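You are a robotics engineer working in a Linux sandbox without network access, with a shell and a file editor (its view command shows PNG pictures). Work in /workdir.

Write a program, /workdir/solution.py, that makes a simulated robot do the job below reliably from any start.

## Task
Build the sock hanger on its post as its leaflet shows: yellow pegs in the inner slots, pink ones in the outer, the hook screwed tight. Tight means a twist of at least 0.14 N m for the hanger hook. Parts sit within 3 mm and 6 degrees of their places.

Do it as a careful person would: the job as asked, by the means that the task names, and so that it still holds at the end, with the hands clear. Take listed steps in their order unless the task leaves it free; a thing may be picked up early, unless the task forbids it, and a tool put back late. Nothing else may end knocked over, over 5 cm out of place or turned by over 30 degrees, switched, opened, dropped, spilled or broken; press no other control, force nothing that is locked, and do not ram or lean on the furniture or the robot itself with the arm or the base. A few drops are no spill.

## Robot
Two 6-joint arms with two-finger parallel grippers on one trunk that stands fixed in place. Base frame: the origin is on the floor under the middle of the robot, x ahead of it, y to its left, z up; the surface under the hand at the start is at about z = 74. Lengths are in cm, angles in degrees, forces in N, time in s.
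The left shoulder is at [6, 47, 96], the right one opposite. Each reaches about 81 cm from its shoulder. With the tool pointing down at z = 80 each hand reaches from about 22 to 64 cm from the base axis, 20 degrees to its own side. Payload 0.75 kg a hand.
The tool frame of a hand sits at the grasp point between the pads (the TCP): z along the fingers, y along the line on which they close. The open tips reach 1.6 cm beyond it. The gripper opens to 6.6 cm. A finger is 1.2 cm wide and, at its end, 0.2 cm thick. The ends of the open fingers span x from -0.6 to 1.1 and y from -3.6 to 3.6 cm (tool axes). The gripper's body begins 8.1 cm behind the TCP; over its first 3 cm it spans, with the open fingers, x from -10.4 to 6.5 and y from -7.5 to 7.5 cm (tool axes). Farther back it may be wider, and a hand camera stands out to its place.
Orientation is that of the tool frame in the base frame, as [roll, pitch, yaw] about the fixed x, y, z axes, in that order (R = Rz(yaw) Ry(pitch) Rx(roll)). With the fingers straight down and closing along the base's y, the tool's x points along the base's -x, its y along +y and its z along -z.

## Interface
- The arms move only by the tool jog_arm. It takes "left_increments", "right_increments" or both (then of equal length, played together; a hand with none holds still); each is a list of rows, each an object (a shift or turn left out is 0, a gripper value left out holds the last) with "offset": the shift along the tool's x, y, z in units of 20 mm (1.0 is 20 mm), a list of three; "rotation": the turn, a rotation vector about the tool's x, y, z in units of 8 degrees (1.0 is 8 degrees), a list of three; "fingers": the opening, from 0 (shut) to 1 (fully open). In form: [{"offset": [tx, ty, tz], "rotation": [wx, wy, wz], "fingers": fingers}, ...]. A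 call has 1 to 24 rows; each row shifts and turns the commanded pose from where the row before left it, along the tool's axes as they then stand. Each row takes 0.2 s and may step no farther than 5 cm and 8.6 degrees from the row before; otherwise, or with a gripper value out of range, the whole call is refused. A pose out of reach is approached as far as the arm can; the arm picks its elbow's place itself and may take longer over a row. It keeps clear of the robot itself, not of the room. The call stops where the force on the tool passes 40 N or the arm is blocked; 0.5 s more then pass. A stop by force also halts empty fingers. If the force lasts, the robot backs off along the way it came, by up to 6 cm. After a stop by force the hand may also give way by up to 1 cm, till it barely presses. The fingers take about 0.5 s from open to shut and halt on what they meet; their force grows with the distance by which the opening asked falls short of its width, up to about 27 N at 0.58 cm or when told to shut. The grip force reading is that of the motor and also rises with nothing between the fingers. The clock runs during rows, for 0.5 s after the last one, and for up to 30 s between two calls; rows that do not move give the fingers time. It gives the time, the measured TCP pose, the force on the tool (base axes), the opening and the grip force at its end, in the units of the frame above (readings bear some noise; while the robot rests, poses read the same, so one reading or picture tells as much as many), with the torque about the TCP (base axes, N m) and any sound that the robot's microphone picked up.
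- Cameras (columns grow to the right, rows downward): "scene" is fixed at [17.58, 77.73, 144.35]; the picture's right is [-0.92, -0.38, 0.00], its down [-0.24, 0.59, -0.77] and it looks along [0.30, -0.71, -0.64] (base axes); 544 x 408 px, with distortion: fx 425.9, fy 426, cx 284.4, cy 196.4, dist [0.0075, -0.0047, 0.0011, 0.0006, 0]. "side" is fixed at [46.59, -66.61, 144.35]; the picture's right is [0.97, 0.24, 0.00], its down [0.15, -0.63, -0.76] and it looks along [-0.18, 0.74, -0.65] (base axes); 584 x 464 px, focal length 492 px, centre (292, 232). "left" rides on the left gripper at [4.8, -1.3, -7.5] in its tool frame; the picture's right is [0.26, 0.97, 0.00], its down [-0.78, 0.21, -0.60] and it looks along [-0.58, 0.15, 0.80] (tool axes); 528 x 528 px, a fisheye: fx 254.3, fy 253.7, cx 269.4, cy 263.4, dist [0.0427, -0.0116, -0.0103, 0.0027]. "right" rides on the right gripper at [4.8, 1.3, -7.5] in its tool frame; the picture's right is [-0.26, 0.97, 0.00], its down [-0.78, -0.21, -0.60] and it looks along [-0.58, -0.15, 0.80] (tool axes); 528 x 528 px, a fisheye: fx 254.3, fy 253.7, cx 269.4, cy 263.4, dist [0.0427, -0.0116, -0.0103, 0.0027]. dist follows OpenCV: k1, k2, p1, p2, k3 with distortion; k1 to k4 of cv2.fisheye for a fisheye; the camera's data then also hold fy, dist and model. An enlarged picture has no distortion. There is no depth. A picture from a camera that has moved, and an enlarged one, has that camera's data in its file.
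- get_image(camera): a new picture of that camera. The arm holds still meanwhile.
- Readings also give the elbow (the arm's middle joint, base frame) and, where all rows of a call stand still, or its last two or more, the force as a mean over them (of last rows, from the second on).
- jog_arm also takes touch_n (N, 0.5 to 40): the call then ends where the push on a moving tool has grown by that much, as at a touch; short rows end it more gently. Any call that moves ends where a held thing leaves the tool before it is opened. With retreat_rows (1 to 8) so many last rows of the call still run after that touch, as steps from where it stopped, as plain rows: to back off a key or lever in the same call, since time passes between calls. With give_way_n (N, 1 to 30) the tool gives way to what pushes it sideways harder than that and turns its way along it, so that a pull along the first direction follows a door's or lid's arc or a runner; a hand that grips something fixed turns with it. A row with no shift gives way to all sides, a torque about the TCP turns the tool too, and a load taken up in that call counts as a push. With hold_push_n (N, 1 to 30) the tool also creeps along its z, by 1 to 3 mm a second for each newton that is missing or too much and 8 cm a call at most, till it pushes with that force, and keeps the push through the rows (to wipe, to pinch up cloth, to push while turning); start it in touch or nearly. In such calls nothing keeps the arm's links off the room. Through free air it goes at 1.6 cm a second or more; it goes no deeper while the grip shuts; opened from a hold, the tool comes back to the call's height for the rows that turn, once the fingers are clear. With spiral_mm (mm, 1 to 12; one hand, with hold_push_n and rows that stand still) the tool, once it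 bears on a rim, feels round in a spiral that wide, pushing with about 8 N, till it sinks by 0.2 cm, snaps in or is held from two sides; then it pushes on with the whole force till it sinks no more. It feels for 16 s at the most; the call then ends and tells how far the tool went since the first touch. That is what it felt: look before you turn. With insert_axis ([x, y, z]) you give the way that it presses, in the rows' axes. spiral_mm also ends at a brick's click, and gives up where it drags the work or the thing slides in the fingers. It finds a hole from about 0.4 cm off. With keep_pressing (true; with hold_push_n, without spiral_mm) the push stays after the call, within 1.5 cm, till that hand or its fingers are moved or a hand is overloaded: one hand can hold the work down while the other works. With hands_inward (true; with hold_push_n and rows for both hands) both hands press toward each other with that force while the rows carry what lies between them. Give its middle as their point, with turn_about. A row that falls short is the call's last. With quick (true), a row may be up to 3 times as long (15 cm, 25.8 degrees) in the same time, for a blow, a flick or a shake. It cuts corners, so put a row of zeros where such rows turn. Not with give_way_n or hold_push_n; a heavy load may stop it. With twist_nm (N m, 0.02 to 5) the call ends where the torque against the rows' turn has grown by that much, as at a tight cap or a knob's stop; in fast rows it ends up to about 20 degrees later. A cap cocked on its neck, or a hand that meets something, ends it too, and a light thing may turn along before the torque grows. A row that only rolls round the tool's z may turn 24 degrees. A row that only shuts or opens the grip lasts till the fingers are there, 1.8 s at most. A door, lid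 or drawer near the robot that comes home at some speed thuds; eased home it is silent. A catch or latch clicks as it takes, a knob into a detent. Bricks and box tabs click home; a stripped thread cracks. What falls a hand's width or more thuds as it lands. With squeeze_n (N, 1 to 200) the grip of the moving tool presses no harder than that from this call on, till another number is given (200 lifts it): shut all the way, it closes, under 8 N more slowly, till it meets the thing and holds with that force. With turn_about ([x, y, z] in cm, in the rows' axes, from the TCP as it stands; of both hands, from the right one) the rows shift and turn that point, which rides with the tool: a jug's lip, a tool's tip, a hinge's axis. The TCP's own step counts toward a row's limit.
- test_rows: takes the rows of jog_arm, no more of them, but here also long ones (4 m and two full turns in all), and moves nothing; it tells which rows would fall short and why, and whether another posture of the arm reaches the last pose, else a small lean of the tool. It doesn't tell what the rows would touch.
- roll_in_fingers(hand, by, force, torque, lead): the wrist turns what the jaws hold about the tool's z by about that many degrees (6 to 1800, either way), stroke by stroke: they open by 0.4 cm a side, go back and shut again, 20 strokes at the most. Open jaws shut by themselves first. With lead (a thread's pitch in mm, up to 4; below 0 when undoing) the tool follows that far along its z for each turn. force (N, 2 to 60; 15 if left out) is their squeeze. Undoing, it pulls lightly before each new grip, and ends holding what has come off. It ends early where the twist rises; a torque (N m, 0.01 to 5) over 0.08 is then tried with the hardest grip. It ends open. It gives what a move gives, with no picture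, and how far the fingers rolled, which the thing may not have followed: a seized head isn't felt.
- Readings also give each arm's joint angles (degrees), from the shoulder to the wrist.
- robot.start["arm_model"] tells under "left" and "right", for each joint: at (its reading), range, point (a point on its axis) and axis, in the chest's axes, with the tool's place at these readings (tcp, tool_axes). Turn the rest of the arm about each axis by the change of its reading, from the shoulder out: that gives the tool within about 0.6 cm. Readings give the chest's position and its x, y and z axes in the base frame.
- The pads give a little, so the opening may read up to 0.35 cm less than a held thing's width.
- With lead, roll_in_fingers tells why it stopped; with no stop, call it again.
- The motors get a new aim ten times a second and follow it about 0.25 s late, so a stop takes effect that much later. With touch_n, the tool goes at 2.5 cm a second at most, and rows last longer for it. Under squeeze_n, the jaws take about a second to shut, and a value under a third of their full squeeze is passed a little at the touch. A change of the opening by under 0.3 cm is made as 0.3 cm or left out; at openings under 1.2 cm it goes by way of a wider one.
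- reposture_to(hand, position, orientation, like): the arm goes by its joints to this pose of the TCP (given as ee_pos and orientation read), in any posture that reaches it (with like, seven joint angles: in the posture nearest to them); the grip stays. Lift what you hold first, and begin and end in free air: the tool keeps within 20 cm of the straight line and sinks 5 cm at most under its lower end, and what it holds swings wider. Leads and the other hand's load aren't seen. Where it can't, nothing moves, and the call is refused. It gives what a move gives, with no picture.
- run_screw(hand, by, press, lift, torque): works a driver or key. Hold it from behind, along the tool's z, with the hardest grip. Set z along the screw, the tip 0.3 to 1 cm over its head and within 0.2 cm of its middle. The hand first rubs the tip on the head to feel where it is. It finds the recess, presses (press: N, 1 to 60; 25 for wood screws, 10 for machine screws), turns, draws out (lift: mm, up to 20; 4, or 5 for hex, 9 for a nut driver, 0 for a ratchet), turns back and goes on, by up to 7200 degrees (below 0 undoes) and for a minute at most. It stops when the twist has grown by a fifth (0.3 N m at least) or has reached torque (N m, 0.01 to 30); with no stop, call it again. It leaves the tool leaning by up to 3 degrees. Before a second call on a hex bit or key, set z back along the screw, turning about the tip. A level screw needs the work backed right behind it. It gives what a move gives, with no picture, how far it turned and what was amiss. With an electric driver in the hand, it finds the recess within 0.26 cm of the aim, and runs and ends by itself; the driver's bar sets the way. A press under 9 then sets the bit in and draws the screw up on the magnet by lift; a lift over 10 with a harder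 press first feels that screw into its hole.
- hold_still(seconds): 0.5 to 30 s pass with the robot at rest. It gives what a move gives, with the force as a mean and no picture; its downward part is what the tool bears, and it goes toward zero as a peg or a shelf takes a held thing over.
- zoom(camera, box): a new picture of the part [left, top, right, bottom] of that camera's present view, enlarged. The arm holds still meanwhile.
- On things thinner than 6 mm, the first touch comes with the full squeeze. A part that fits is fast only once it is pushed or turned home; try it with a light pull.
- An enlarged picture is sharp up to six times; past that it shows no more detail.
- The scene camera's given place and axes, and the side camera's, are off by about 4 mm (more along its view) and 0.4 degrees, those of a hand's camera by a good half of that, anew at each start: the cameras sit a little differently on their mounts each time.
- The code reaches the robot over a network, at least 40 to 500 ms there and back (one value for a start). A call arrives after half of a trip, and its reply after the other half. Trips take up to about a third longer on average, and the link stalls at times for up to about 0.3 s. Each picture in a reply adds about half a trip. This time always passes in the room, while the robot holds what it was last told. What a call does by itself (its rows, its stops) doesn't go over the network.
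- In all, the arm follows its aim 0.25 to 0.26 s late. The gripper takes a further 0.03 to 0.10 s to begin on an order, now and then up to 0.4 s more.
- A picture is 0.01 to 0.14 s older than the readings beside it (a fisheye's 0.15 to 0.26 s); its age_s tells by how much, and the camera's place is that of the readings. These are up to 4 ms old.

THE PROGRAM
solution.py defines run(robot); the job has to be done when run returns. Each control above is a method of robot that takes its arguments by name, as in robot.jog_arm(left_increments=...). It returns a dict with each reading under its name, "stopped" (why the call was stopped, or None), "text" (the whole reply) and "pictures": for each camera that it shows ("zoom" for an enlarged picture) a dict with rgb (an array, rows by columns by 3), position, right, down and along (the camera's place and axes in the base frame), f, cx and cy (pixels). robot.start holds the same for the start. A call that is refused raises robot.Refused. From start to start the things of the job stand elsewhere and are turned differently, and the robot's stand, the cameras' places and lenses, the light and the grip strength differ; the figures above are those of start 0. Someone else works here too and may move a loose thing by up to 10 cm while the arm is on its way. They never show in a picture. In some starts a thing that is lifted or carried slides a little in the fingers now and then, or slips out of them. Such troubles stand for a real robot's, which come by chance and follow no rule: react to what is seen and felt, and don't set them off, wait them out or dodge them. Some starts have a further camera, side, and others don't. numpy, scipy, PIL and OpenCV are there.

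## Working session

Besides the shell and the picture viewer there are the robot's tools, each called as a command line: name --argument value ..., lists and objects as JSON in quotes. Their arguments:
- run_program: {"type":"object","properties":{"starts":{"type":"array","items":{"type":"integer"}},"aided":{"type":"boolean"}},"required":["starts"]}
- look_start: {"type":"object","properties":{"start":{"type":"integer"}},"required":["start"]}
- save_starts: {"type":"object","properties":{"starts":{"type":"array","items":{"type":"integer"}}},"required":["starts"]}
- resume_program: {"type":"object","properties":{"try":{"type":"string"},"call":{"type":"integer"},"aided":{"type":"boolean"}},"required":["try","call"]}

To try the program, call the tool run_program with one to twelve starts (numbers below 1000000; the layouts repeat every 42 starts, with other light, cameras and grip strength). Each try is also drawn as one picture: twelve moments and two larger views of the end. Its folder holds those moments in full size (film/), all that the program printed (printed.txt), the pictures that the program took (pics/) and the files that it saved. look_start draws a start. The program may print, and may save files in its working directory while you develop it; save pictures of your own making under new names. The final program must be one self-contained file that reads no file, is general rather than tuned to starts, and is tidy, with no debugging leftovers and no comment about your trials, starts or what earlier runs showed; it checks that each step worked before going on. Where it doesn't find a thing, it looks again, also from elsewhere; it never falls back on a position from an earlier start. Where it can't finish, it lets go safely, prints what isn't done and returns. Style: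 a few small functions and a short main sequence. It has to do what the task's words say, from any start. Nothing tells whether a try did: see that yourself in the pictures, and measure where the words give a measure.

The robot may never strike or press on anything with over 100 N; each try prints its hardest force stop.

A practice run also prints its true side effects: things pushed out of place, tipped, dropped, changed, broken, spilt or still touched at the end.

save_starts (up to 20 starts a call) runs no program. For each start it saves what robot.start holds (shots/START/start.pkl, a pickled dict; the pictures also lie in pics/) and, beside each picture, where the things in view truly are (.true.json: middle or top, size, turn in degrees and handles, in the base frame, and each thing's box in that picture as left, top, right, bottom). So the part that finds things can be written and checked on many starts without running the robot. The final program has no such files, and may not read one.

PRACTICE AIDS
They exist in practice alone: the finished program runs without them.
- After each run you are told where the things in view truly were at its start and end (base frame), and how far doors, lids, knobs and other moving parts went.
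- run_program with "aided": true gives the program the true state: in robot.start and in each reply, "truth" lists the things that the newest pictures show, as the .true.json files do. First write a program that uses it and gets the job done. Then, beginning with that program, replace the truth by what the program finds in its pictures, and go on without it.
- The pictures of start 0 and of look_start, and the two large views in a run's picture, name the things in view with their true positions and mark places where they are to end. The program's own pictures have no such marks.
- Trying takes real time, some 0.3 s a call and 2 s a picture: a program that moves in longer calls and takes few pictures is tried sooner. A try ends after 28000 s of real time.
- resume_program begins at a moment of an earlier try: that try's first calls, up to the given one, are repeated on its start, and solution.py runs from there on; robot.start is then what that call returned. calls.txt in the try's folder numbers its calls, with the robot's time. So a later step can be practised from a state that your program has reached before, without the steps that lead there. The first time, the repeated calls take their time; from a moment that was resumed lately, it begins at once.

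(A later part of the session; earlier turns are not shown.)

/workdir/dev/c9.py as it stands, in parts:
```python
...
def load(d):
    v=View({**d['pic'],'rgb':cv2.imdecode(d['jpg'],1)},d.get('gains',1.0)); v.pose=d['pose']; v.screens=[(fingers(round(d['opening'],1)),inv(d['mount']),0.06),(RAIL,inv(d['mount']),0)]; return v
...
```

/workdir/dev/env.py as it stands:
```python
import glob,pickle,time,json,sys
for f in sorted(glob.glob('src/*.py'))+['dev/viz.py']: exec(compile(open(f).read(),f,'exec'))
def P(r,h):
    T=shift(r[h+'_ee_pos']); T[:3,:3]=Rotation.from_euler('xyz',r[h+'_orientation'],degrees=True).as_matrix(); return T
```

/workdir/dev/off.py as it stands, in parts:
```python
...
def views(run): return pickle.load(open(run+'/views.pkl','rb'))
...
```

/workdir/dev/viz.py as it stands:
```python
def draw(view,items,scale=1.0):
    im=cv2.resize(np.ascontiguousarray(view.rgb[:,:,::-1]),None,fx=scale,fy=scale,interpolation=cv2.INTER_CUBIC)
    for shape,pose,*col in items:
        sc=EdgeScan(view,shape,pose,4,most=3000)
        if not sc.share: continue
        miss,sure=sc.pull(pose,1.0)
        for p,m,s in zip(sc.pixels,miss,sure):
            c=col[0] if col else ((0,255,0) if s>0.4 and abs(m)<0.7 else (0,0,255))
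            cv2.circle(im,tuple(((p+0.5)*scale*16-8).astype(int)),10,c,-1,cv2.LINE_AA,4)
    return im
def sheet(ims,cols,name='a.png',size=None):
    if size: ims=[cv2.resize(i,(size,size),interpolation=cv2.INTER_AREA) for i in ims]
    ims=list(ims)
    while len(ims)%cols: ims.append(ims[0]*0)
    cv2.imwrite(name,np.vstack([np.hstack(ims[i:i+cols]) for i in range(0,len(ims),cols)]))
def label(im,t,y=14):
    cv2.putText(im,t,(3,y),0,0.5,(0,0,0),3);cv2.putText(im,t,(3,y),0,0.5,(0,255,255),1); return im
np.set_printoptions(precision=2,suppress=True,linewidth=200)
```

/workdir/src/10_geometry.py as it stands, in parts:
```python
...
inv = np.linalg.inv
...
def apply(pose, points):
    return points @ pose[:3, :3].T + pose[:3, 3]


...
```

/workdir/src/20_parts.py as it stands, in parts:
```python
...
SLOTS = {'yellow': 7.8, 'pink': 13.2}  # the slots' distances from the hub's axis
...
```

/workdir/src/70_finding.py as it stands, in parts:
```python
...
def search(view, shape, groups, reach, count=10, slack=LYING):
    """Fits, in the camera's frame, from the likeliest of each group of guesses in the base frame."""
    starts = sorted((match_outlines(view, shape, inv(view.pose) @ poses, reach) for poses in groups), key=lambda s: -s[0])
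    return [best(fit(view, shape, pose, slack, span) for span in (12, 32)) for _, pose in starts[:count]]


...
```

View /workdir/a.png

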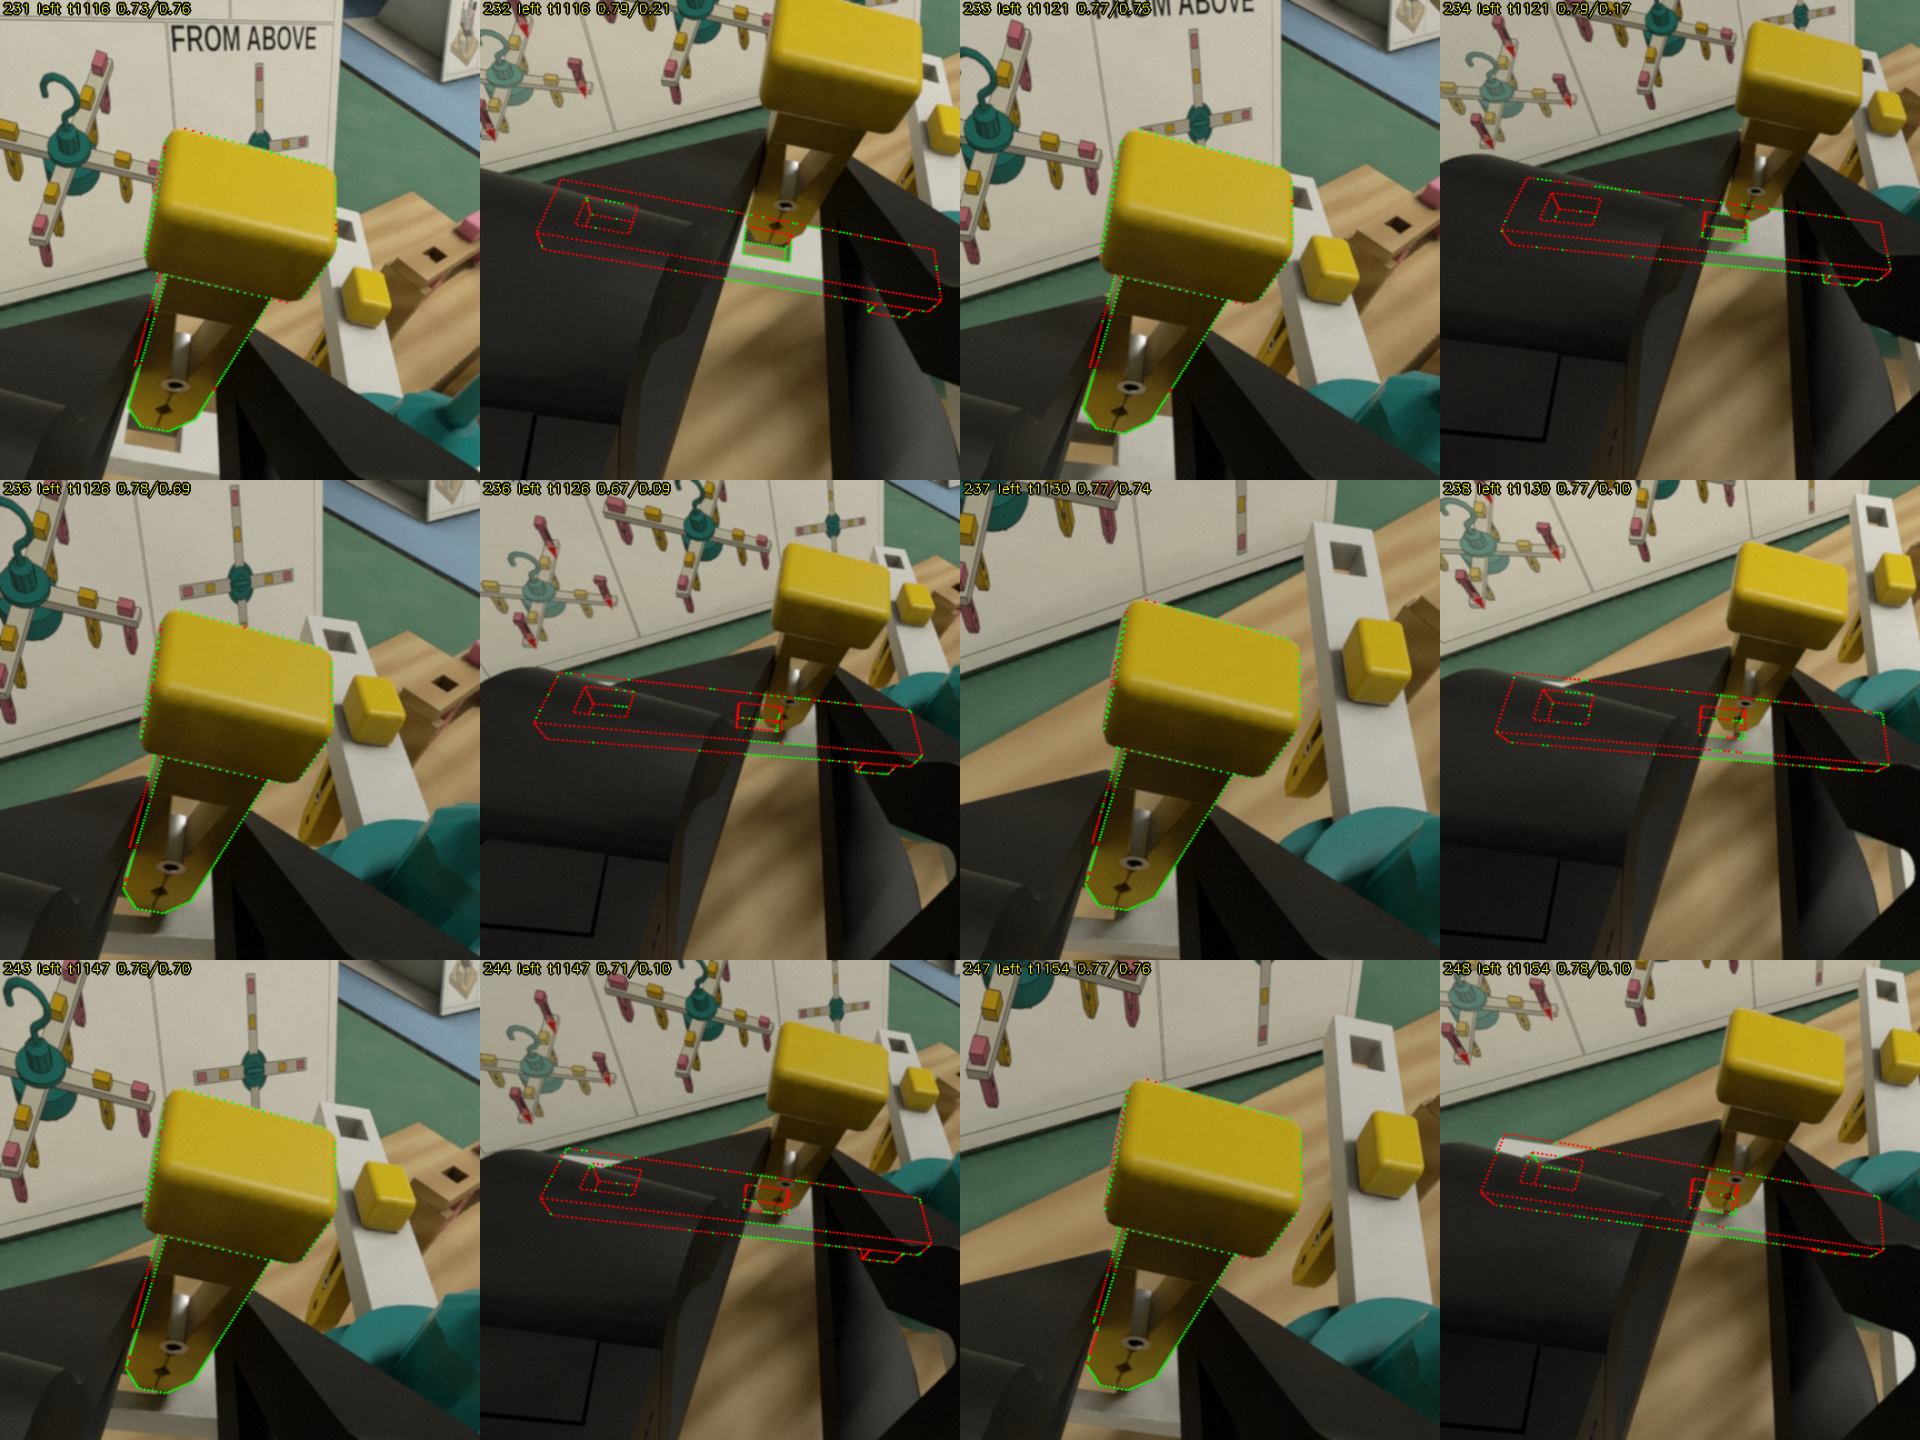

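```bash
cd /workdir; cat > dev/c10.py <<'E'
exec(open('dev/env.py').read())
import re
np.set_printoptions(precision=2,suppress=True,linewidth=200)
ok=[];bad=[]
for r in sorted(glob.glob('runs/04[123]*')+glob.glob('runs/039*')):
    D=pickle.load(open(r+'/views.pkl','rb')); looks=[]; seq=[]; errs=[]
    for l in open(r+'/log.txt'):
        m=re.search(r'LOOK (\d+)',l)
        if m: looks.append(int(m[1]))
        m=re.search(r' err \[(.*?)\]',l)
        if m: err=np.array(m[1].split(),float)
        if ' FIT past' in l:
            a,b=D[looks[-2]],D[looks[-1]]
            if a['fits'] and a['fits'][0][0].startswith('PEGS') and b['fits'] and b['fits'][0][0]=='ARM':
                peg=a['pose']@a['fits'][0][1]; arm=b['pose']@b['fits'][0][1]
                tip=apply(inv(arm)@peg,-5.8*Z); seq.append((tip[0]-SLOTS[eval(a['fits'][0][0]).colour],float(re.search(r' h (\S+)',l)[1]),err@arm[:3,0]))
        if 'STEP enter' in l and seq:
            s=np.array(seq); k=np.flatnonzero(s[:,1]>0.3); k=k[-1] if len(k) else 0
            row=[s[k,0],s[k,2],*s[min(k+1,len(s)-1),[0,2]]]
            (ok if 'True' in l else bad).append(row)
            if 'False' in l: print(r[5:],l[:7],'x',s[:,0],'h',s[:,1],'err',s[:,2])
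        if 'STEP' in l: seq=[]
ok=np.array(ok); print(len(ok),len(bad)); print(np.percentile(ok,[1,10,50,90,99],axis=0))
E
python dev/c10.py
```

```text
039_start64  997.8  x [-0.17 -0.09 -0.16 -0.16 -0.16] h [ 0.11  0.22  0.01 -0.04  0.02] err [-0.09  0.04  0.23  0.   -0.06]
039_start80  902.4  x [ 0.26  0.04 -0.13] h [ 0.83 -0.68 -1.69] err [ 0.12 -0.06  0.  ]
039_start80  920.5  x [ 0.14  0.21 -0.11] h [ 0.74 -0.81 -1.6 ] err [-0.01  0.08 -0.04]
043_start219 1051.3  x [-0.1  -0.31 -0.16  0.1  -0.06] h [ 1.    0.07 -0.1  -0.16  0.04] err [-0.08 -0.02 -0.13 -0.11  0.1 ]
043_start219 1094.1  x [-0.11 -0.09 -0.21 -0.18 -0.1   0.32] h [ 0.91  0.72  0.05  0.   -0.03  0.04] err [-0.09 -0.    0.15 -0.05 -0.02  0.38]
043_start219 1127.2  x [0.01 0.03 0.04 0.27] h [ 1.01  0.85 -0.04 -0.01] err [0.07 0.17 0.39 0.29]
043_start219 1165.2  x [-0.08 -0.39 -0.02] h [ 0.67 -0.01  0.07] err [-0.04 -0.   -0.04]
043_start228 1211.9  x [-0.56 -0.65 -0.88] h [1.17 0.12 0.18] err [-0.23 -0.21 -0.38]
043_start228 1238.5  x [-0.6  -0.77 -1.32] h [0.78 0.03 0.16] err [-0.34 -0.4  -0.62]
043_start234 1130.5  x [-0.5  -0.7  -0.42] h [ 0.95 -0.31 -0.21] err [-0.54 -0.52 -0.44]
043_start234 1154.5  x [-0.58 -0.25  0.02 -0.32] h [ 0.71 -0.08 -0.03  0.1 ] err [-0.43 -0.32 -0.16  0.04]
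043_start234 1178.0  x [-0.38 -0.23 -0.06 -0.3 ] h [ 0.61  0.11 -0.25  0.14] err [-0.38 -0.29 -0.16 -0.1 ]
043_start234 1210.6  x [-0.38 -0.56 -0.28 -0.06 -0.34] h [0.52 0.74 0.02 0.07 0.06] err [-0.64 -0.51 -0.36 -0.2  -0.08]
043_start234 1233.1  x [-0.42 -0.26 -0.41] h [ 0.53 -0.23 -0.12] err [-0.46 -0.32 -0.22]
043_start234 1254.5  x [-0.6  -0.29 -0.41] h [ 0.67 -0.22 -0.14] err [-0.53 -0.45 -0.31]
319 15
[[-0.38 -0.36 -0.43 -0.27]
 [-0.2  -0.14 -0.27 -0.16]
 [-0.01 -0.02 -0.07 -0.01]
 [ 0.16  0.09  0.14  0.13]
 [ 0.33  0.17  0.36  0.27]]
```

```bash
cd /workdir && wc -l src/*.py && cat src/78_fitting.py
```

```text
  177 src/10_geometry.py
  106 src/20_parts.py
  198 src/30_vision.py
   46 src/40_kinematics.py
  155 src/50_hand.py
   93 src/60_scene.py
  221 src/70_finding.py
  109 src/75_survey.py
  157 src/78_fitting.py
  188 src/80_planning.py
  197 src/85_skills.py
  130 src/90_job.py
 1777 total
# ---------------------------------------------------------------- fitting a held part into its hole


class Mate:
    """How a part goes in: how deep, how deep the hand takes it, how far it dips and tilts to find the hole,
    and the corners that may lead, each with the way to its walls."""

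    def __init__(self, depth, carry, dip, tilt, entries):
        self.depth, self.carry, self.dip, self.tilt, self.entries = depth, carry, dip, np.array([*tilt, 0]), entries


HUB_PLAY = 2.4  # degrees that the hub can turn on its post, either way
MATES = {ARM: Mate(2.0, 2.0, 1.0, (13, 9), [([2.1, 0, -2] + way * [0.8, 0.5, 0], way) for way in box((-1, 1), (-1, 1), [0])]),
         HOOK: Mate(1.4, 0.9, 0.6, (-14, -14), [(0.45 * way, -way) for way in (X, -X, Y, -Y)]),
         **dict.fromkeys(PEGS.values(), Mate(5.8, 2.4, 0.8, (13, 0), [(0.5 * way - 5.8 * Z, way) for way in (Y, -Y)]))}


def check_grip(scene, hand, reach=1.5):
    """See how the held part sits in the fingers. Gives whether it was made out."""
    view = hand.look(around(hand.held, 1))
    pose = locate(scene, hand, view, hand.held, reach)
    if pose is not None:
        hand.grasp.pose, hand.grasp.seen = inv(pose) @ view.pose @ inv(hand.mount), True
        hand.update(hand.reply)
    return pose is not None


class Fitting:
    """A part's way to its seat on a target. Its lowest corner leads; toward points to the walls that it is drawn to."""

    def __init__(self, scene, hand, target, seat, cost, mate, entry):
        self.scene, self.hand, self.target, self.seat, self.goal = scene, hand, target, seat, target.pose @ seat
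        self.mate, (self.corner, self.toward), self.cost = mate, entry, cost + scene.random.uniform(0, 0.2)
        self.seen, self.level = False, None  # level: the goal's height before the part touched it
        home = self.pose(0, 0, -mate.carry)
        self.stations = [(home, 0.3, True, 0.2), (self.pose(1, 0, -0.5), 0, False, 0.5),
                         (self.pose(1, 0, 2), 1.5, False, 1.0), (home, BACK, True, 0.5)]

    def pose(self, lean, aside, height):
        """The part's pose with the corner so far past its walls and so high over the rim."""
        tilt = turn(lean * np.cross(Z, self.toward) * self.mate.tilt)
        return self.goal @ shift(self.corner + aside * self.toward + (self.mate.depth + height) * Z) @ tilt @ shift(-self.corner)

    def tool(self, lean, aside, height):
        return self.pose(lean, aside, height) @ self.hand.grasp.pose

    def waiting(self):
        return self.tool(1, 0, 2) @ shift(-1.5 * Z)

    def see_target(self, reach=0.0):
        view = self.hand.look(around(self.target, 1))
        pose = locate(self.scene, self.hand, view, self.target, reach)
        if pose is not None:
            self.goal = upright(pose @ self.seat) if self.target.shape is ARM else pose @ self.seat
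            self.scene.shift_seated(self.target, pose)
            self.seen = True
        return pose is not None

    def offset(self):
        """Where the corner is, from where it is to end."""
        return apply(inv(self.goal) @ self.hand.held.pose, self.corner) - self.corner

    def look(self, reach=0.0):
        """Gives how far the corner is past its walls, its height over the rim, and how far that is pressed down."""
        check_grip(self.scene, self.hand, 0)
        self.see_target(reach)
        off = self.offset()
        sunk = max(0, (self.level or 0) - self.goal[2, 3])
        self.goal = shift(sunk * Z) @ self.goal
        return (off * self.toward)[self.toward != 0], off[2] - self.mate.depth, sunk

    def approach(self):
        """From the waiting place, bring the corner over the hole by sight."""
        hand, self.seen, self.level = self.hand, False, None
        hand.settle(0.4, 2)
        check_grip(self.scene, hand)
        if not hand.grasp.seen:
            raise Trouble(f"the {NAMES[hand.held.shape]} isn't made out in the fingers")
        self.see_target(3)
        for _ in range(4):
            if not all(map(hand.reaches, (self.tool(1, -0.35, 0.7), self.tool(1, 0, -1), self.tool(0, 0, -self.mate.carry)))):
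                hand.grasp.awkward = NEVER
                raise Trouble(f'the place for the {NAMES[hand.held.shape]} is too far for this grip')
            hand.line_to(self.tool(1, -0.35, 0.7), 0.7)
            hand.settle(0.15, 1)
            if abs(self.look(3)[0] + 0.35).max() < 0.22:
                break
        if not self.seen:
            raise Trouble(f"the place for the {NAMES[hand.held.shape]} isn't to be seen")

    def enter(self):
        """Dip the corner into the hole, draw it to the walls and set the part upright. Gives whether it is in."""
        hand, dip, self.level = self.hand, self.mate.dip, self.goal[2, 3]
        hand.line_to(self.tool(1, -0.35, -dip), 0.3, still=0)
        aside = np.full(3, 0.2)
        for _ in range(3):
            hand.line_to(self.tool(1, aside, -dip), 0.2)
            past, height, sunk = self.look()
            if past.max() > 0.2 and height > -0.15:
                return False
            if sunk < 0.2 and height < -0.45 or past.min() > (-0.13 if sunk < 0.2 else 0):
                break
            aside[self.toward != 0] = np.where(past < -0.13, aside[self.toward != 0] + 0.25, 0.25)
        hand.line_to(self.tool(0, 0.08, -dip - 0.7), 0.12)
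        past, height, _ = self.look()
        return -dip - 2.5 < height < -0.5 and abs(past).max() < 0.6

    def push(self):
        """Take the part in as far as the hand has to. Gives whether it is in."""
        carry, whole = self.mate.carry, self.mate.carry == self.mate.depth
        for beyond in (0.6, 1.2, 1.8) if whole else (0, 0.4, 0.8):
            self.hand.line_to(self.tool(0, 0, -carry - beyond), 0.4)
            height = self.look()[1]
            if not (0.2 if whole else 0.6) - carry < height < -0.4 * carry:
                break
        return height < -0.5 * carry

    def attempt(self):
        """Gives whether the part went in; if not, it is drawn straight up and back to the waiting place."""
        hand, done = self.hand, False
        try:
            self.approach()
            done = self.enter() and self.push()
        finally:
            if not done:
                hand.line_to(shift(max(self.mate.depth + 1.2 - self.offset()[2], 0) * Z) @ hand.pose, 0.5)
                hand.line_to(self.waiting())
        return done

    def straighten(self):
        """A peg may have turned its arm in the socket: swing the arm to both ends of the hub's play, then to the middle."""
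        hand = self.hand
        for aim in (-HUB_PLAY, HUB_PLAY, 0):
            for _ in range(4):
                seen = self.see_target()
                off = aim - rotvec(inv(self.target.pose @ self.seat) @ self.goal)[2]
                swing = self.scene.hub.pose @ turn(np.clip(off, -5, 5) * Z) @ inv(self.scene.hub.pose)
                tool = swing @ hand.pose_at(hand.target)
                if not seen or off * np.sign(aim or off) < 0.6 or not hand.reaches(tool):
                    break
                hand.line_to(tool, 0.3)

    def inspect(self, part):
        """How high the part that was let go stands over its seat; None if it isn't to be seen there."""
        scene, hand = self.scene, self.hand
        others = itertools.islice(viewpoints(scene, hand, apply(self.goal, self.corner * [1, 1, 0]), 20), 0, 40, 20)
        for joints in itertools.chain([None], others):
            if joints is not None:
                scene.travel(hand, joints)
            self.see_target(3)
            view = hand.look(around(part, 1.5))
            screen(scene, hand, view, part)
            goal = inv(view.pose) @ self.goal
            found = best(fit(view, part.shape, goal @ shift(height * Z), ((0.2, 0.2, 0.5), 3), span)
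                         for height in np.arange(0, self.mate.depth - 0.5, 0.3) for span in (8, 16, 24))
            if found.match > GOOD:
                return (apply(inv(goal) @ found.pose, self.corner) - self.corner)[2]
```

```bash
cd /workdir && cat src/50_hand.py && cat build.py
```

```text
# ---------------------------------------------------------------- a hand with its camera

SAG = np.array([0, -0.3, -0.15, 0, -0.05, 0])  # how far a joint's aim lies from where it rests, on average
DROOP = np.array([0, -0.033, 0, 0, 0, 0])  # how that changes with each cm of reach
FRICTION = np.array([0.12, 0.75, 0.4, 0.2, 0.25, 0.2])  # and how much farther ahead while it moves
FINGER_TONE = np.array([1.02, 1, 0.95])  # the fingers' grey in a camera without a colour cast


class Trouble(Exception):
    """A step didn't work out."""


class Part:
    """play: by how many degrees the part may be turned from its known pose."""
    seated, play = False, 4.0

    def __init__(self, shape, pose):
        self.shape, self.pose = shape, pose


def read_pose(reply, name):
    pose = shift(reply[name + '_ee_pos'])
    pose[:3, :3] = Rotation.from_euler('xyz', reply[name + '_orientation'], degrees=True).as_matrix()
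    return pose


def row_between(a, b):
    step = inv(a) @ b
    return {'offset': (step[:3, 3] / 2).tolist(), 'rotation': (rotvec(step) / 8).tolist()}


class Hand:
    """joints and pose are the readings put right by offsets; target is where the joints were last sent.

    held is the part in the fingers and grasp tells how it sits there."""

    def __init__(self, robot, name):
        self.robot, self.name = robot, name
        self.shoulder = np.add(robot.start['chest position'], robot.start['arm_model'][name]['point'][1])
        self.sense = -np.sign(self.shoulder[1])  # in which the robot counts the joints that roll
        self.home = np.array([20 * self.sense, -18, 100, 0, 95, 0])
        self.lens = View(robot.start['pictures'][name])
        self.mount = self.given_mount = inv(read_pose(robot.start, name)) @ self.lens.pose
        self.offsets, self.bias = np.zeros(6), np.zeros(6)
        self.held = self.grasp = None
        self.update(robot.start)
        self.restart()
        tone = np.median(self.lens.image[silhouette(self.lens, fingers(self.opening), inv(self.mount)) > 0], axis=0)
        self.gains = FINGER_TONE * tone[1] / tone

    def update(self, reply):
        self.reply, self.opening = reply, reply[self.name + '_grip_width']
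        told = np.delete(reply[self.name + '_joint angles'], 2) * [self.sense, 1, 1, self.sense, 1, self.sense]
        self.reading = like(solve(self.shoulder, read_pose(reply, self.name)), told)
        self.joints = self.reading + self.offsets
        self.pose = self.pose_at(self.joints)
        if self.held:
            self.held.pose = self.pose @ inv(self.grasp.pose)

    def restart(self, lead=0.0):
        """Go on from where the arm stands, as the robot does after a stop."""
        self.aim, self.target, self.way = self.reading + lead, self.joints, np.zeros(6)

    def lead(self, joints):
        """How far ahead of these joint angles the aim has to be, against sag and friction."""
        reach = norm((self.pose_at(joints)[:3, 3] - self.shoulder)[:2])
        return SAG + DROOP * (reach - 44) + FRICTION * self.way

    def pose_at(self, joints):
        return links(self.shoulder, joints)[-1]

    def joints_for(self, poses):
        return solve(self.shoulder, poses)

    def reaches(self, pose):
        """Whether the elbow stays bent enough at this pose not to sag."""
        return self.joints_for(pose)[2] > 23

    def jog(self, rows, **options):
        """Play rows; gives why the robot stopped, if it did."""
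        for first in range(0, len(rows), 24):
            self.update(self.robot.jog_arm(**{self.name + '_increments': rows[first:first + 24]}, **options))
            if self.reply['stopped']:
                self.restart()
                return self.reply['stopped']
            if 'out of reach' in self.reply['text']:
                self.restart(self.lead(self.joints))
                return 'it is out of reach'

    def follow(self, path, pace=3.5, still=2, **options):
        """Go through these joint angles, pace cm a row at most."""
        poses = [self.pose_at(self.aim)]
        for joints in path:
            self.way = np.clip(self.way + (joints - self.target) / 0.2, -1, 1)
            aim = np.clip(joints - self.offsets + self.lead(joints) + self.bias, LOW, HIGH)
            for count in itertools.count(1 + int(abs(aim - self.aim).max() / 15)):
                steps = self.pose_at(np.linspace(self.aim, aim, count + 1))
                if all(far <= pace and turned < 8.3 for far, turned in map(gap, steps, steps[1:])):
                    break
            poses += list(steps[1:])
            self.aim, self.target = aim, joints
        stopped = self.jog(list(map(row_between, poses, poses[1:])) + [{}] * still, **options)
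        self.aim, self.target = like(self.aim, self.reading), like(self.target, self.joints)
        if stopped and not options:
            raise Trouble(f'the {self.name} hand was stopped: {stopped}')
        return stopped

    def line_to(self, pose, step=1.0, **options):
        start = self.pose_at(self.target)
        far, turned = gap(start, pose)
        count = 1 + int(max(far / step, turned / 7))
        path = [self.target]
        for k in range(count):
            path.append(like(self.joints_for(blend(start, pose, (k + 1) / count)), path[-1]))
        if (np.abs(path[1:] - np.clip(path[1:], LOW, HIGH)) > [0, 3, 5, 3, 3, 3]).any():
            raise Trouble(f"the {self.name} hand can't go straight there")
        return self.follow(path[1:], **options)

    def miss(self):
        return gap(self.pose, self.pose_at(self.target))[0]

    def settle(self, within, tries=3):
        """In free air: correct the aim till the tool is this near to its target."""
        for _ in range(tries):
            if self.miss() < within or norm(self.reply[self.name + '_ft_force']) > 18:
                break
            goal, short, self.target = self.target, self.target - self.joints, self.joints
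            self.bias = np.clip(self.bias + 0.8 * short * (self.way * short > 0), -2, 2)
            self.follow([goal])

    def set_fingers(self, opening, **options):
        self.jog([{'fingers': min(opening / WIDE_OPEN, 1.0)}], **options)

    def bodies(self, joints=None, opening=None):
        """The gripper and the arm's links, as (solids, pose)."""
        frames = links(self.shoulder, self.joints if joints is None else joints)
        return gripper(frames[-1], self.opening if opening is None else opening) + list(zip(LIMBS, frames[1:4:2]))

    def look(self, points=None):
        """A picture, enlarged around these points of the base frame if any are given."""
        if points is None:
            view = View(self.robot.get_image(camera=self.name)['pictures'][self.name], self.gains)
        else:
            local = apply(inv(self.pose @ self.mount), points)
            flat = np.clip(local[:, :2] / np.maximum(local[:, 2:], 0.1), -1.25, 1.25)
            window = (flat.min(0) + flat.max(0)) / 2 + np.clip(np.ptp(flat, axis=0).max() / 2, 0.2, 0.75) * box(
                (-1, 1), (-1, 1), [0])[:, :2]
            pixels = self.lens.project(np.column_stack([window, np.ones(4)]))
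            half = abs(pixels - pixels.mean(0)).mean()
            middle = np.clip(pixels.mean(0), half, np.array(self.lens.rgb.shape[1::-1]) - half)
            corners = [int(v) for v in (*(middle - half), *(middle + half))]
            view = View(self.robot.zoom(camera=self.name, box=corners)['pictures']['zoom'], self.gains)
        view.reading = like(self.joints_for(view.pose @ inv(self.given_mount)), self.reading)
        view.pose = self.pose_at(view.reading + self.offsets) @ self.mount
        return view
import glob,sys,base64
args=sys.argv[1:]; state=[a for a in args if a.endswith('.pkl')]; args=[a for a in args if a not in state]
src='\n\n'.join(open(f).read() for f in sorted(glob.glob('src/*.py')))
extra=''.join('\n\n'+open('dev/'+f+'.py').read() for f in args)
if state: extra+='\nimport base64\nSTATE=pickle.loads(base64.b64decode(%r))\n'%base64.b64encode(open(state[0],'rb').read())
open('solution.py','w').write(src+extra); compile(src+extra,'solution.py','exec')
```

```bash
cd /workdir && cat src/10_geometry.py src/20_parts.py
```

```text
import contextlib
import copy
import functools
import heapq
import itertools

import cv2
import numpy as np
from scipy.optimize import least_squares
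from scipy.spatial import ConvexHull
from scipy.spatial.transform import Rotation

# ---------------------------------------------------------------- geometry (cm, degrees, 4 x 4 poses)

X, Y, Z = np.eye(3)
inv = np.linalg.inv
norm = np.linalg.norm


def unit(v):
    return v / np.maximum(norm(v, axis=-1, keepdims=True), 1e-9)


def soft(value, low, high):
    return np.clip((value - low) / (high - low), 0, 1)


def shift(v):
    pose = np.tile(np.eye(4), np.shape(v)[:-1] + (1, 1))
    pose[..., :3, 3] = v
    return pose


def turn(rotvec):
    pose = shift(0 * rotvec)
    matrices = Rotation.from_rotvec(np.reshape(rotvec, (-1, 3)), degrees=True).as_matrix()
    pose[..., :3, :3] = matrices.reshape(pose.shape[:-2] + (3, 3))
    return pose


def frame(origin, y, z):
    """The pose at origin with this z axis and, as nearly as can be, this y axis."""
    z = unit(np.asarray(z, float))
    x = unit(np.cross(y, z))
    pose = shift(origin)
    pose[:3, :3] = np.column_stack([x, np.cross(z, x), z])
    return pose


def upright(pose):
    return frame(pose[:3, 3], pose[:3, 1], Z)


def apply(pose, points):
    return points @ pose[:3, :3].T + pose[:3, 3]


def rotvec(pose):
    return Rotation.from_matrix(pose[:3, :3]).as_rotvec(degrees=True)


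def angle(a, b):
    return np.degrees(np.arccos(np.clip(unit(a) @ unit(b), -1, 1)))


def gap(a, b):
    """Distance and angle between two poses."""
    return norm(a[:3, 3] - b[:3, 3]), norm(rotvec(inv(a) @ b))


def blend(a, b, share):
    pose = a @ turn(share * rotvec(inv(a) @ b))
    pose[:3, 3] = a[:3, 3] + share * (b[:3, 3] - a[:3, 3])
    return pose


def box(xs, ys, zs):
    return np.array(list(itertools.product(xs, ys, zs)), float)


def ring(radius, z, count=36):
    a = np.arange(count) * 2 * np.pi / count
    return np.column_stack([radius * np.cos(a), radius * np.sin(a), np.full(count, z)])


def cylinder(radius, low, high, count=24):
    return np.vstack([ring(radius, low, count), ring(radius, high, count)])


def rect(xs, ys, z):
    return box(xs, ys, [z])[[0, 1, 3, 2]]


def loop(points, radius=0.0):
    return [(a, b, radius) for a, b in zip(points, np.roll(points, -1, 0))]


def prism(low, high, radius=0.0):
    return loop(low, radius) + loop(high, radius) + [(a, b, radius) for a, b in zip(low, high)]


class Solids:
    """Convex bodies, each given by its corners. rim holds points along their edges, about grain apart."""

    def __init__(self, bodies, grain=0.5):
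        self.corners = [np.asarray(b, float) for b in bodies]
        hulls = [ConvexHull(b) for b in self.corners]
        planes = [np.unique(hull.equations.round(5), axis=0) for hull in hulls]
        self.first = np.cumsum([0] + [len(p) for p in planes[:-1]])
        self.planes = np.vstack(planes).astype(np.float32)
        self.extent = np.vstack(self.corners)
        self.low, self.high = self.extent.min(0), self.extent.max(0)
        self.middle = (self.low + self.high) / 2
        self.size = norm(self.extent - self.middle, axis=1).max()
        lines = [np.linspace(a, b, 2 + int(norm(b - a) / grain))
                 for hull in hulls for face in hull.simplices for a, b, _ in loop(hull.points[face])]
        points = np.vstack([self.extent] + lines)
        self.rim = points[np.unique((points / grain).round(), axis=0, return_index=True)[1]]

    def heights(self, points):
        return points.astype(np.float32) @ self.planes[:, :3].T + self.planes[:, 3]

    def distance(self, points):
        """How far each point lies outside (negative: inside)."""
        return np.maximum.reduceat(self.heights(points), self.first, axis=-1).min(-1)

    def nearest(self, points, most):
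        """The least distance of these points, or most if that is less."""
        points = points[((points > self.low - most) & (points < self.high + most)).all(1)]
        return min(most, self.distance(points).min()) if len(points) else most

    def cut(self, points, eye, grow=0.0):
        """Whether a body lies on the line from each point to the eye."""
        near, far = self.heights(points) - grow, self.heights(eye) - grow
        with np.errstate(divide='ignore', invalid='ignore'):
            t = near / (near - far)
        enter = np.where(near > 0, np.where(far > 0, 2, t), 0)
        leave = np.where((near <= 0) & (far > 0), t, 1)
        return (np.maximum.reduceat(enter, self.first, axis=1)
                < np.minimum.reduceat(leave, self.first, axis=1)).any(1)


class Shape(Solids):
    """A part: its bodies, its colour, and points on its edges (round ones have a radius)."""

    def __init__(self, colour, bodies, edges, spacing=0.14):
        super().__init__(bodies)
        self.colour = colour
        samples = []
        for a, b, radius in edges:
            count = max(1, round(norm(b - a) / spacing))
            for share in (np.arange(count) + 0.5) / count:
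                for r in {radius, -radius}:
                    samples.append([*(a + share * (b - a)), *unit(b - a), r])
        samples = np.array(samples)
        self.points, self.tangents, self.radii = samples[:, :3], samples[:, 3:6], samples[:, 6:]

    def outline(self, eye):
        """The edge points that an eye (in the part's frame) sees, with their tangents."""
        points = self.points + self.radii * unit(np.cross(self.tangents, eye - self.points))
        seen = ~self.cut(points, eye, -0.012)
        return points[seen], self.tangents[seen]


def clearance(bodies, obstacles, most):
    """The least distance between two lists of (solids, pose), or most if that is less."""
    others, places = zip(*obstacles)
    backs, low, high = inv(np.array(places)), np.array([o.low for o in others]), np.array([o.high for o in others])
    for solids, pose in bodies:
        poses = backs @ pose
        middles = poses[:, :3, :3] @ solids.middle + poses[:, :3, 3]
        for k in np.flatnonzero(norm(middles - np.clip(middles, low, high), axis=1) < solids.size + most):
            most = others[k].nearest(apply(poses[k], solids.rim), most)
            most = solids.nearest(apply(inv(poses[k]), others[k].rim), most)
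            if most <= 0:
                return most
    return most
# ---------------------------------------------------------------- the parts, the board and the gripper

SLOTS = {'yellow': 7.8, 'pink': 13.2}  # the slots' distances from the hub's axis
ARM_TOP = 1.0
RING = 7.62  # how high the middle of the hook's ring is
TIP = np.array([0.33, 0, 1.6])  # between the fingers' ends, in the tool frame
CAMERA = np.array([4.8, 0, -7.5])  # about where it rides
WIDE_OPEN = 6.6


def hub_shape():
    """Origin: the middle of the top face. The sockets lie on the x and y axes."""
    edges = loop(ring(3.6, 0, 72)) + loop(ring(3.6, -2.2, 72)) + [(-2.2 * Z, 0 * Z, 3.6), (Z, 2.3 * Z, 0.4)]
    for k in range(4):
        edges += loop(apply(turn(90 * k * Z), rect((1.27, 2.93), (-0.53, 0.53), 0)))
    return Shape('teal', [cylinder(3.6, -2.2, 0), cylinder(0.4, 0, 2.4, 12)], edges)


def arm_shapes():
    """An arm, its slots' rims alone and its tenon's edges alone; in the hub's frame, as it sits in the socket on the x axis."""
    (a0, a1), (b0, b1) = [(r - 0.83, r + 0.83) for r in SLOTS.values()]
    length, width, slot, height = (1.3, 15.0), (-1.1, 1.1), (-0.57, 0.57), (0, ARM_TOP)
    tenon = ((1.3, 2.9), (-0.5, 0.5), (-2.0, 0))
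    bodies = [box(length, ys, height) for ys in ((-1.1, -0.57), (0.57, 1.1))] + [box(*tenon[:2], (-2.0, ARM_TOP))]
    bodies += [box(xs, width, height) for xs in ((1.3, a0), (a1, b0), (b1, 15.0))]
    edges = []
    for xs, ys, zs in ((length, width, height), tenon, ((a0, a1), slot, height), ((b0, b1), slot, height)):
        edges += prism(rect(xs, ys, zs[0]), rect(xs, ys, zs[1]))
    rims = [edge for xs in ((a0, a1), (b0, b1)) for z in height for edge in loop(rect(xs, slot, z))]
    stub = prism(rect(*tenon[:2], 0), rect(*tenon[:2], -2.0))[4:]
    return Shape('white', bodies, edges), Shape('white', bodies, rims, 0.07), Shape('white', bodies, stub, 0.07)


def peg_shapes(colour):
    """A peg, and its head alone. Origin: under the middle of the head."""
    core, bevel = ((-0.95, 0.95), (-0.55, 0.55), (0.15, 1.05)), 0.15
    outward = unit(np.array([v for v in itertools.product((-1.0, 0, 1), repeat=3) if any(v)]))
    head = (box(*core)[:, None] + bevel * outward).reshape(-1, 3)
    neck, knee, tip = [rect((-x, x), (-0.5, 0.5), z) for x, z in ((0.75, 0), (0.75, -4.8), (0.33, -5.8))]
    edges = prism(*[rect(*core[:2], z) for z in core[2]], bevel)
    body = loop(neck) + loop(tip) + [(a, b, 0) for a, b in zip([*neck, *knee], [*knee, *tip])]
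    return Shape(colour, [head, np.vstack([neck, knee, tip])], edges + body, 0.1), Shape(colour, [head], edges, 0.07)


def hook_shape():
    """Origin: under the middle of the disc. The wire lies in the x-z plane."""
    sweep = np.radians(np.linspace(235, -20, 9))
    wire = np.vstack([3.25 * Z, 4.8 * Z, RING * Z + 2.2 * np.column_stack([np.cos(sweep), 0 * sweep, np.sin(sweep)])])
    foot, shoulder, neck = [ring(radius, z, 12) for radius, z in ((1.4, 0.6), (1.4, 2.55), (0.5, 3.25))]
    bodies = [cylinder(2.8, 0, 0.6), np.vstack([foot, shoulder, neck])]
    edges = loop(ring(2.8, 0, 48)) + loop(ring(2.8, 0.6, 48)) + loop(foot)
    edges += [(0 * Z, 0.6 * Z, 2.8), (0.6 * Z, 2.55 * Z, 1.38)]
    for a, b in zip(wire, wire[1:]):
        bodies.append(apply(frame(a, Y, b - a), cylinder(0.38, 0, norm(b - a), 8)))
        edges.append((a, b, 0.38))
    return Shape('teal', bodies, edges)


HUB, (ARM, RIMS, TENON), HOOK = hub_shape(), arm_shapes(), hook_shape()
FLIP = shift(ARM_TOP * Z) @ turn(180 * X)  # turns an arm upside down
REVERSE = shift(2 * ARM.middle * X) @ turn(180 * Z)  # and end for end
HEADS = dict(map(peg_shapes, SLOTS))  # what shows of each kind of peg over its rack
PEGS = {shape.colour: shape for shape in HEADS}
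NAMES = {ARM: 'arm', HOOK: 'hook', **{shape: colour + ' peg' for colour, shape in PEGS.items()}}

# The board's frame: its origin is the hub's, x points away from the robot and y along the board.
BOARD_TOP, TABLE_TOP, RACK_TOP = -9.6, -10.5, -3.2
BOARD_X, BOARD_Y, RACK_X = (-16.3, 17.3), (-41, 41), (-0.5, 7.5)
GROUND = Solids([box((-60, 60), (-80, 80), (TABLE_TOP - 9, TABLE_TOP)),
                 box(BOARD_X, BOARD_Y, (TABLE_TOP - 9, BOARD_TOP))], 200)
POST = Solids([apply(turn(45 * Z), box((-2.3, 2.3), (-2.3, 2.3), (BOARD_TOP, -2.2)))], 0.8)
RACKS = Solids([box((x - 1.25, x + 1.25), (-38.7, -18.4), (RACK_TOP - 1, RACK_TOP)) for x in RACK_X]
               + [box((x - 1.25, x + 1.25), ys, (BOARD_TOP, RACK_TOP)) for x in RACK_X
                  for ys in ((-38.7, -37.7), (-19.4, -18.4))], 0.8)
RESTS = Solids([box((x - 1.6, x + 1.6), (y - 0.4, y + 0.4), (BOARD_TOP, BOARD_TOP + 2.4))
                for x in (-10.8, -3.8, 3.2, 10.2) for y in (26.3, 32.8)], 0.8)
LEAFLET = Solids([np.vstack([box((18.3, 42), (-22.7, 22.7), [TABLE_TOP]), box((37, 42), (-24, 24), [17])])], 3)
STAND = Solids([box((-40, 18), (-65, 65), (0, 84))], 200)  # what the robot stands on, in the base frame


def blade(opening, side):
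    """A finger's end and its section 4.7 cm farther back."""
    sections = (((-0.17, 0.84), (0, 0.146), 1.6), ((-2.02, 1.71), (0.55, 2.45), -3.1))
    return [(rect(*section) + opening / 2 * Y) * [1, side, 1] for section in sections]


@functools.cache
def fingers(opening):
    bodies, edges = [], []
    for side in (-1, 1):
        tip, middle = blade(opening, side)
        ys = side * (opening / 2 + np.array([0.7, 2.85]))
        knuckle = np.vstack([middle, box((-2.8, 2.9), ys, (-4.1, -5.3)), box((-2.1, 2.1), ys, [-7.7])])
        bodies += [np.vstack([tip, middle]), knuckle]
        edges += loop(tip) + [(a, a + 0.7 * (b - a), 0) for a, b in zip(tip, middle)]
    return Shape('grey', bodies, edges, 0.1)


RAIL = Solids([box((-2.4, 2.4), (-8, 8), (-10.5, -7.5))], 1.0)
HOUSING = Solids([box((2, 6.7), (-2.4, 2.4), (-10.3, -7.0)), box((-4.2, 2.5), (-2.5, 2.5), (-14, -8.3)),
                  box((-10.5, -4), (-2.8, 2.8), (-14.6, -10)), cylinder(4.2, -24, -14, 8)], 1.0)
LIMBS = Solids([box((-3, 9), (-5, 5), (0, 33))], 3), Solids([cylinder(3.8, -3, 30, 8)], 3)


def gripper(pose, opening):
    return [(fingers(round(opening, 1)), pose), (RAIL, pose), (HOUSING, pose)]
```

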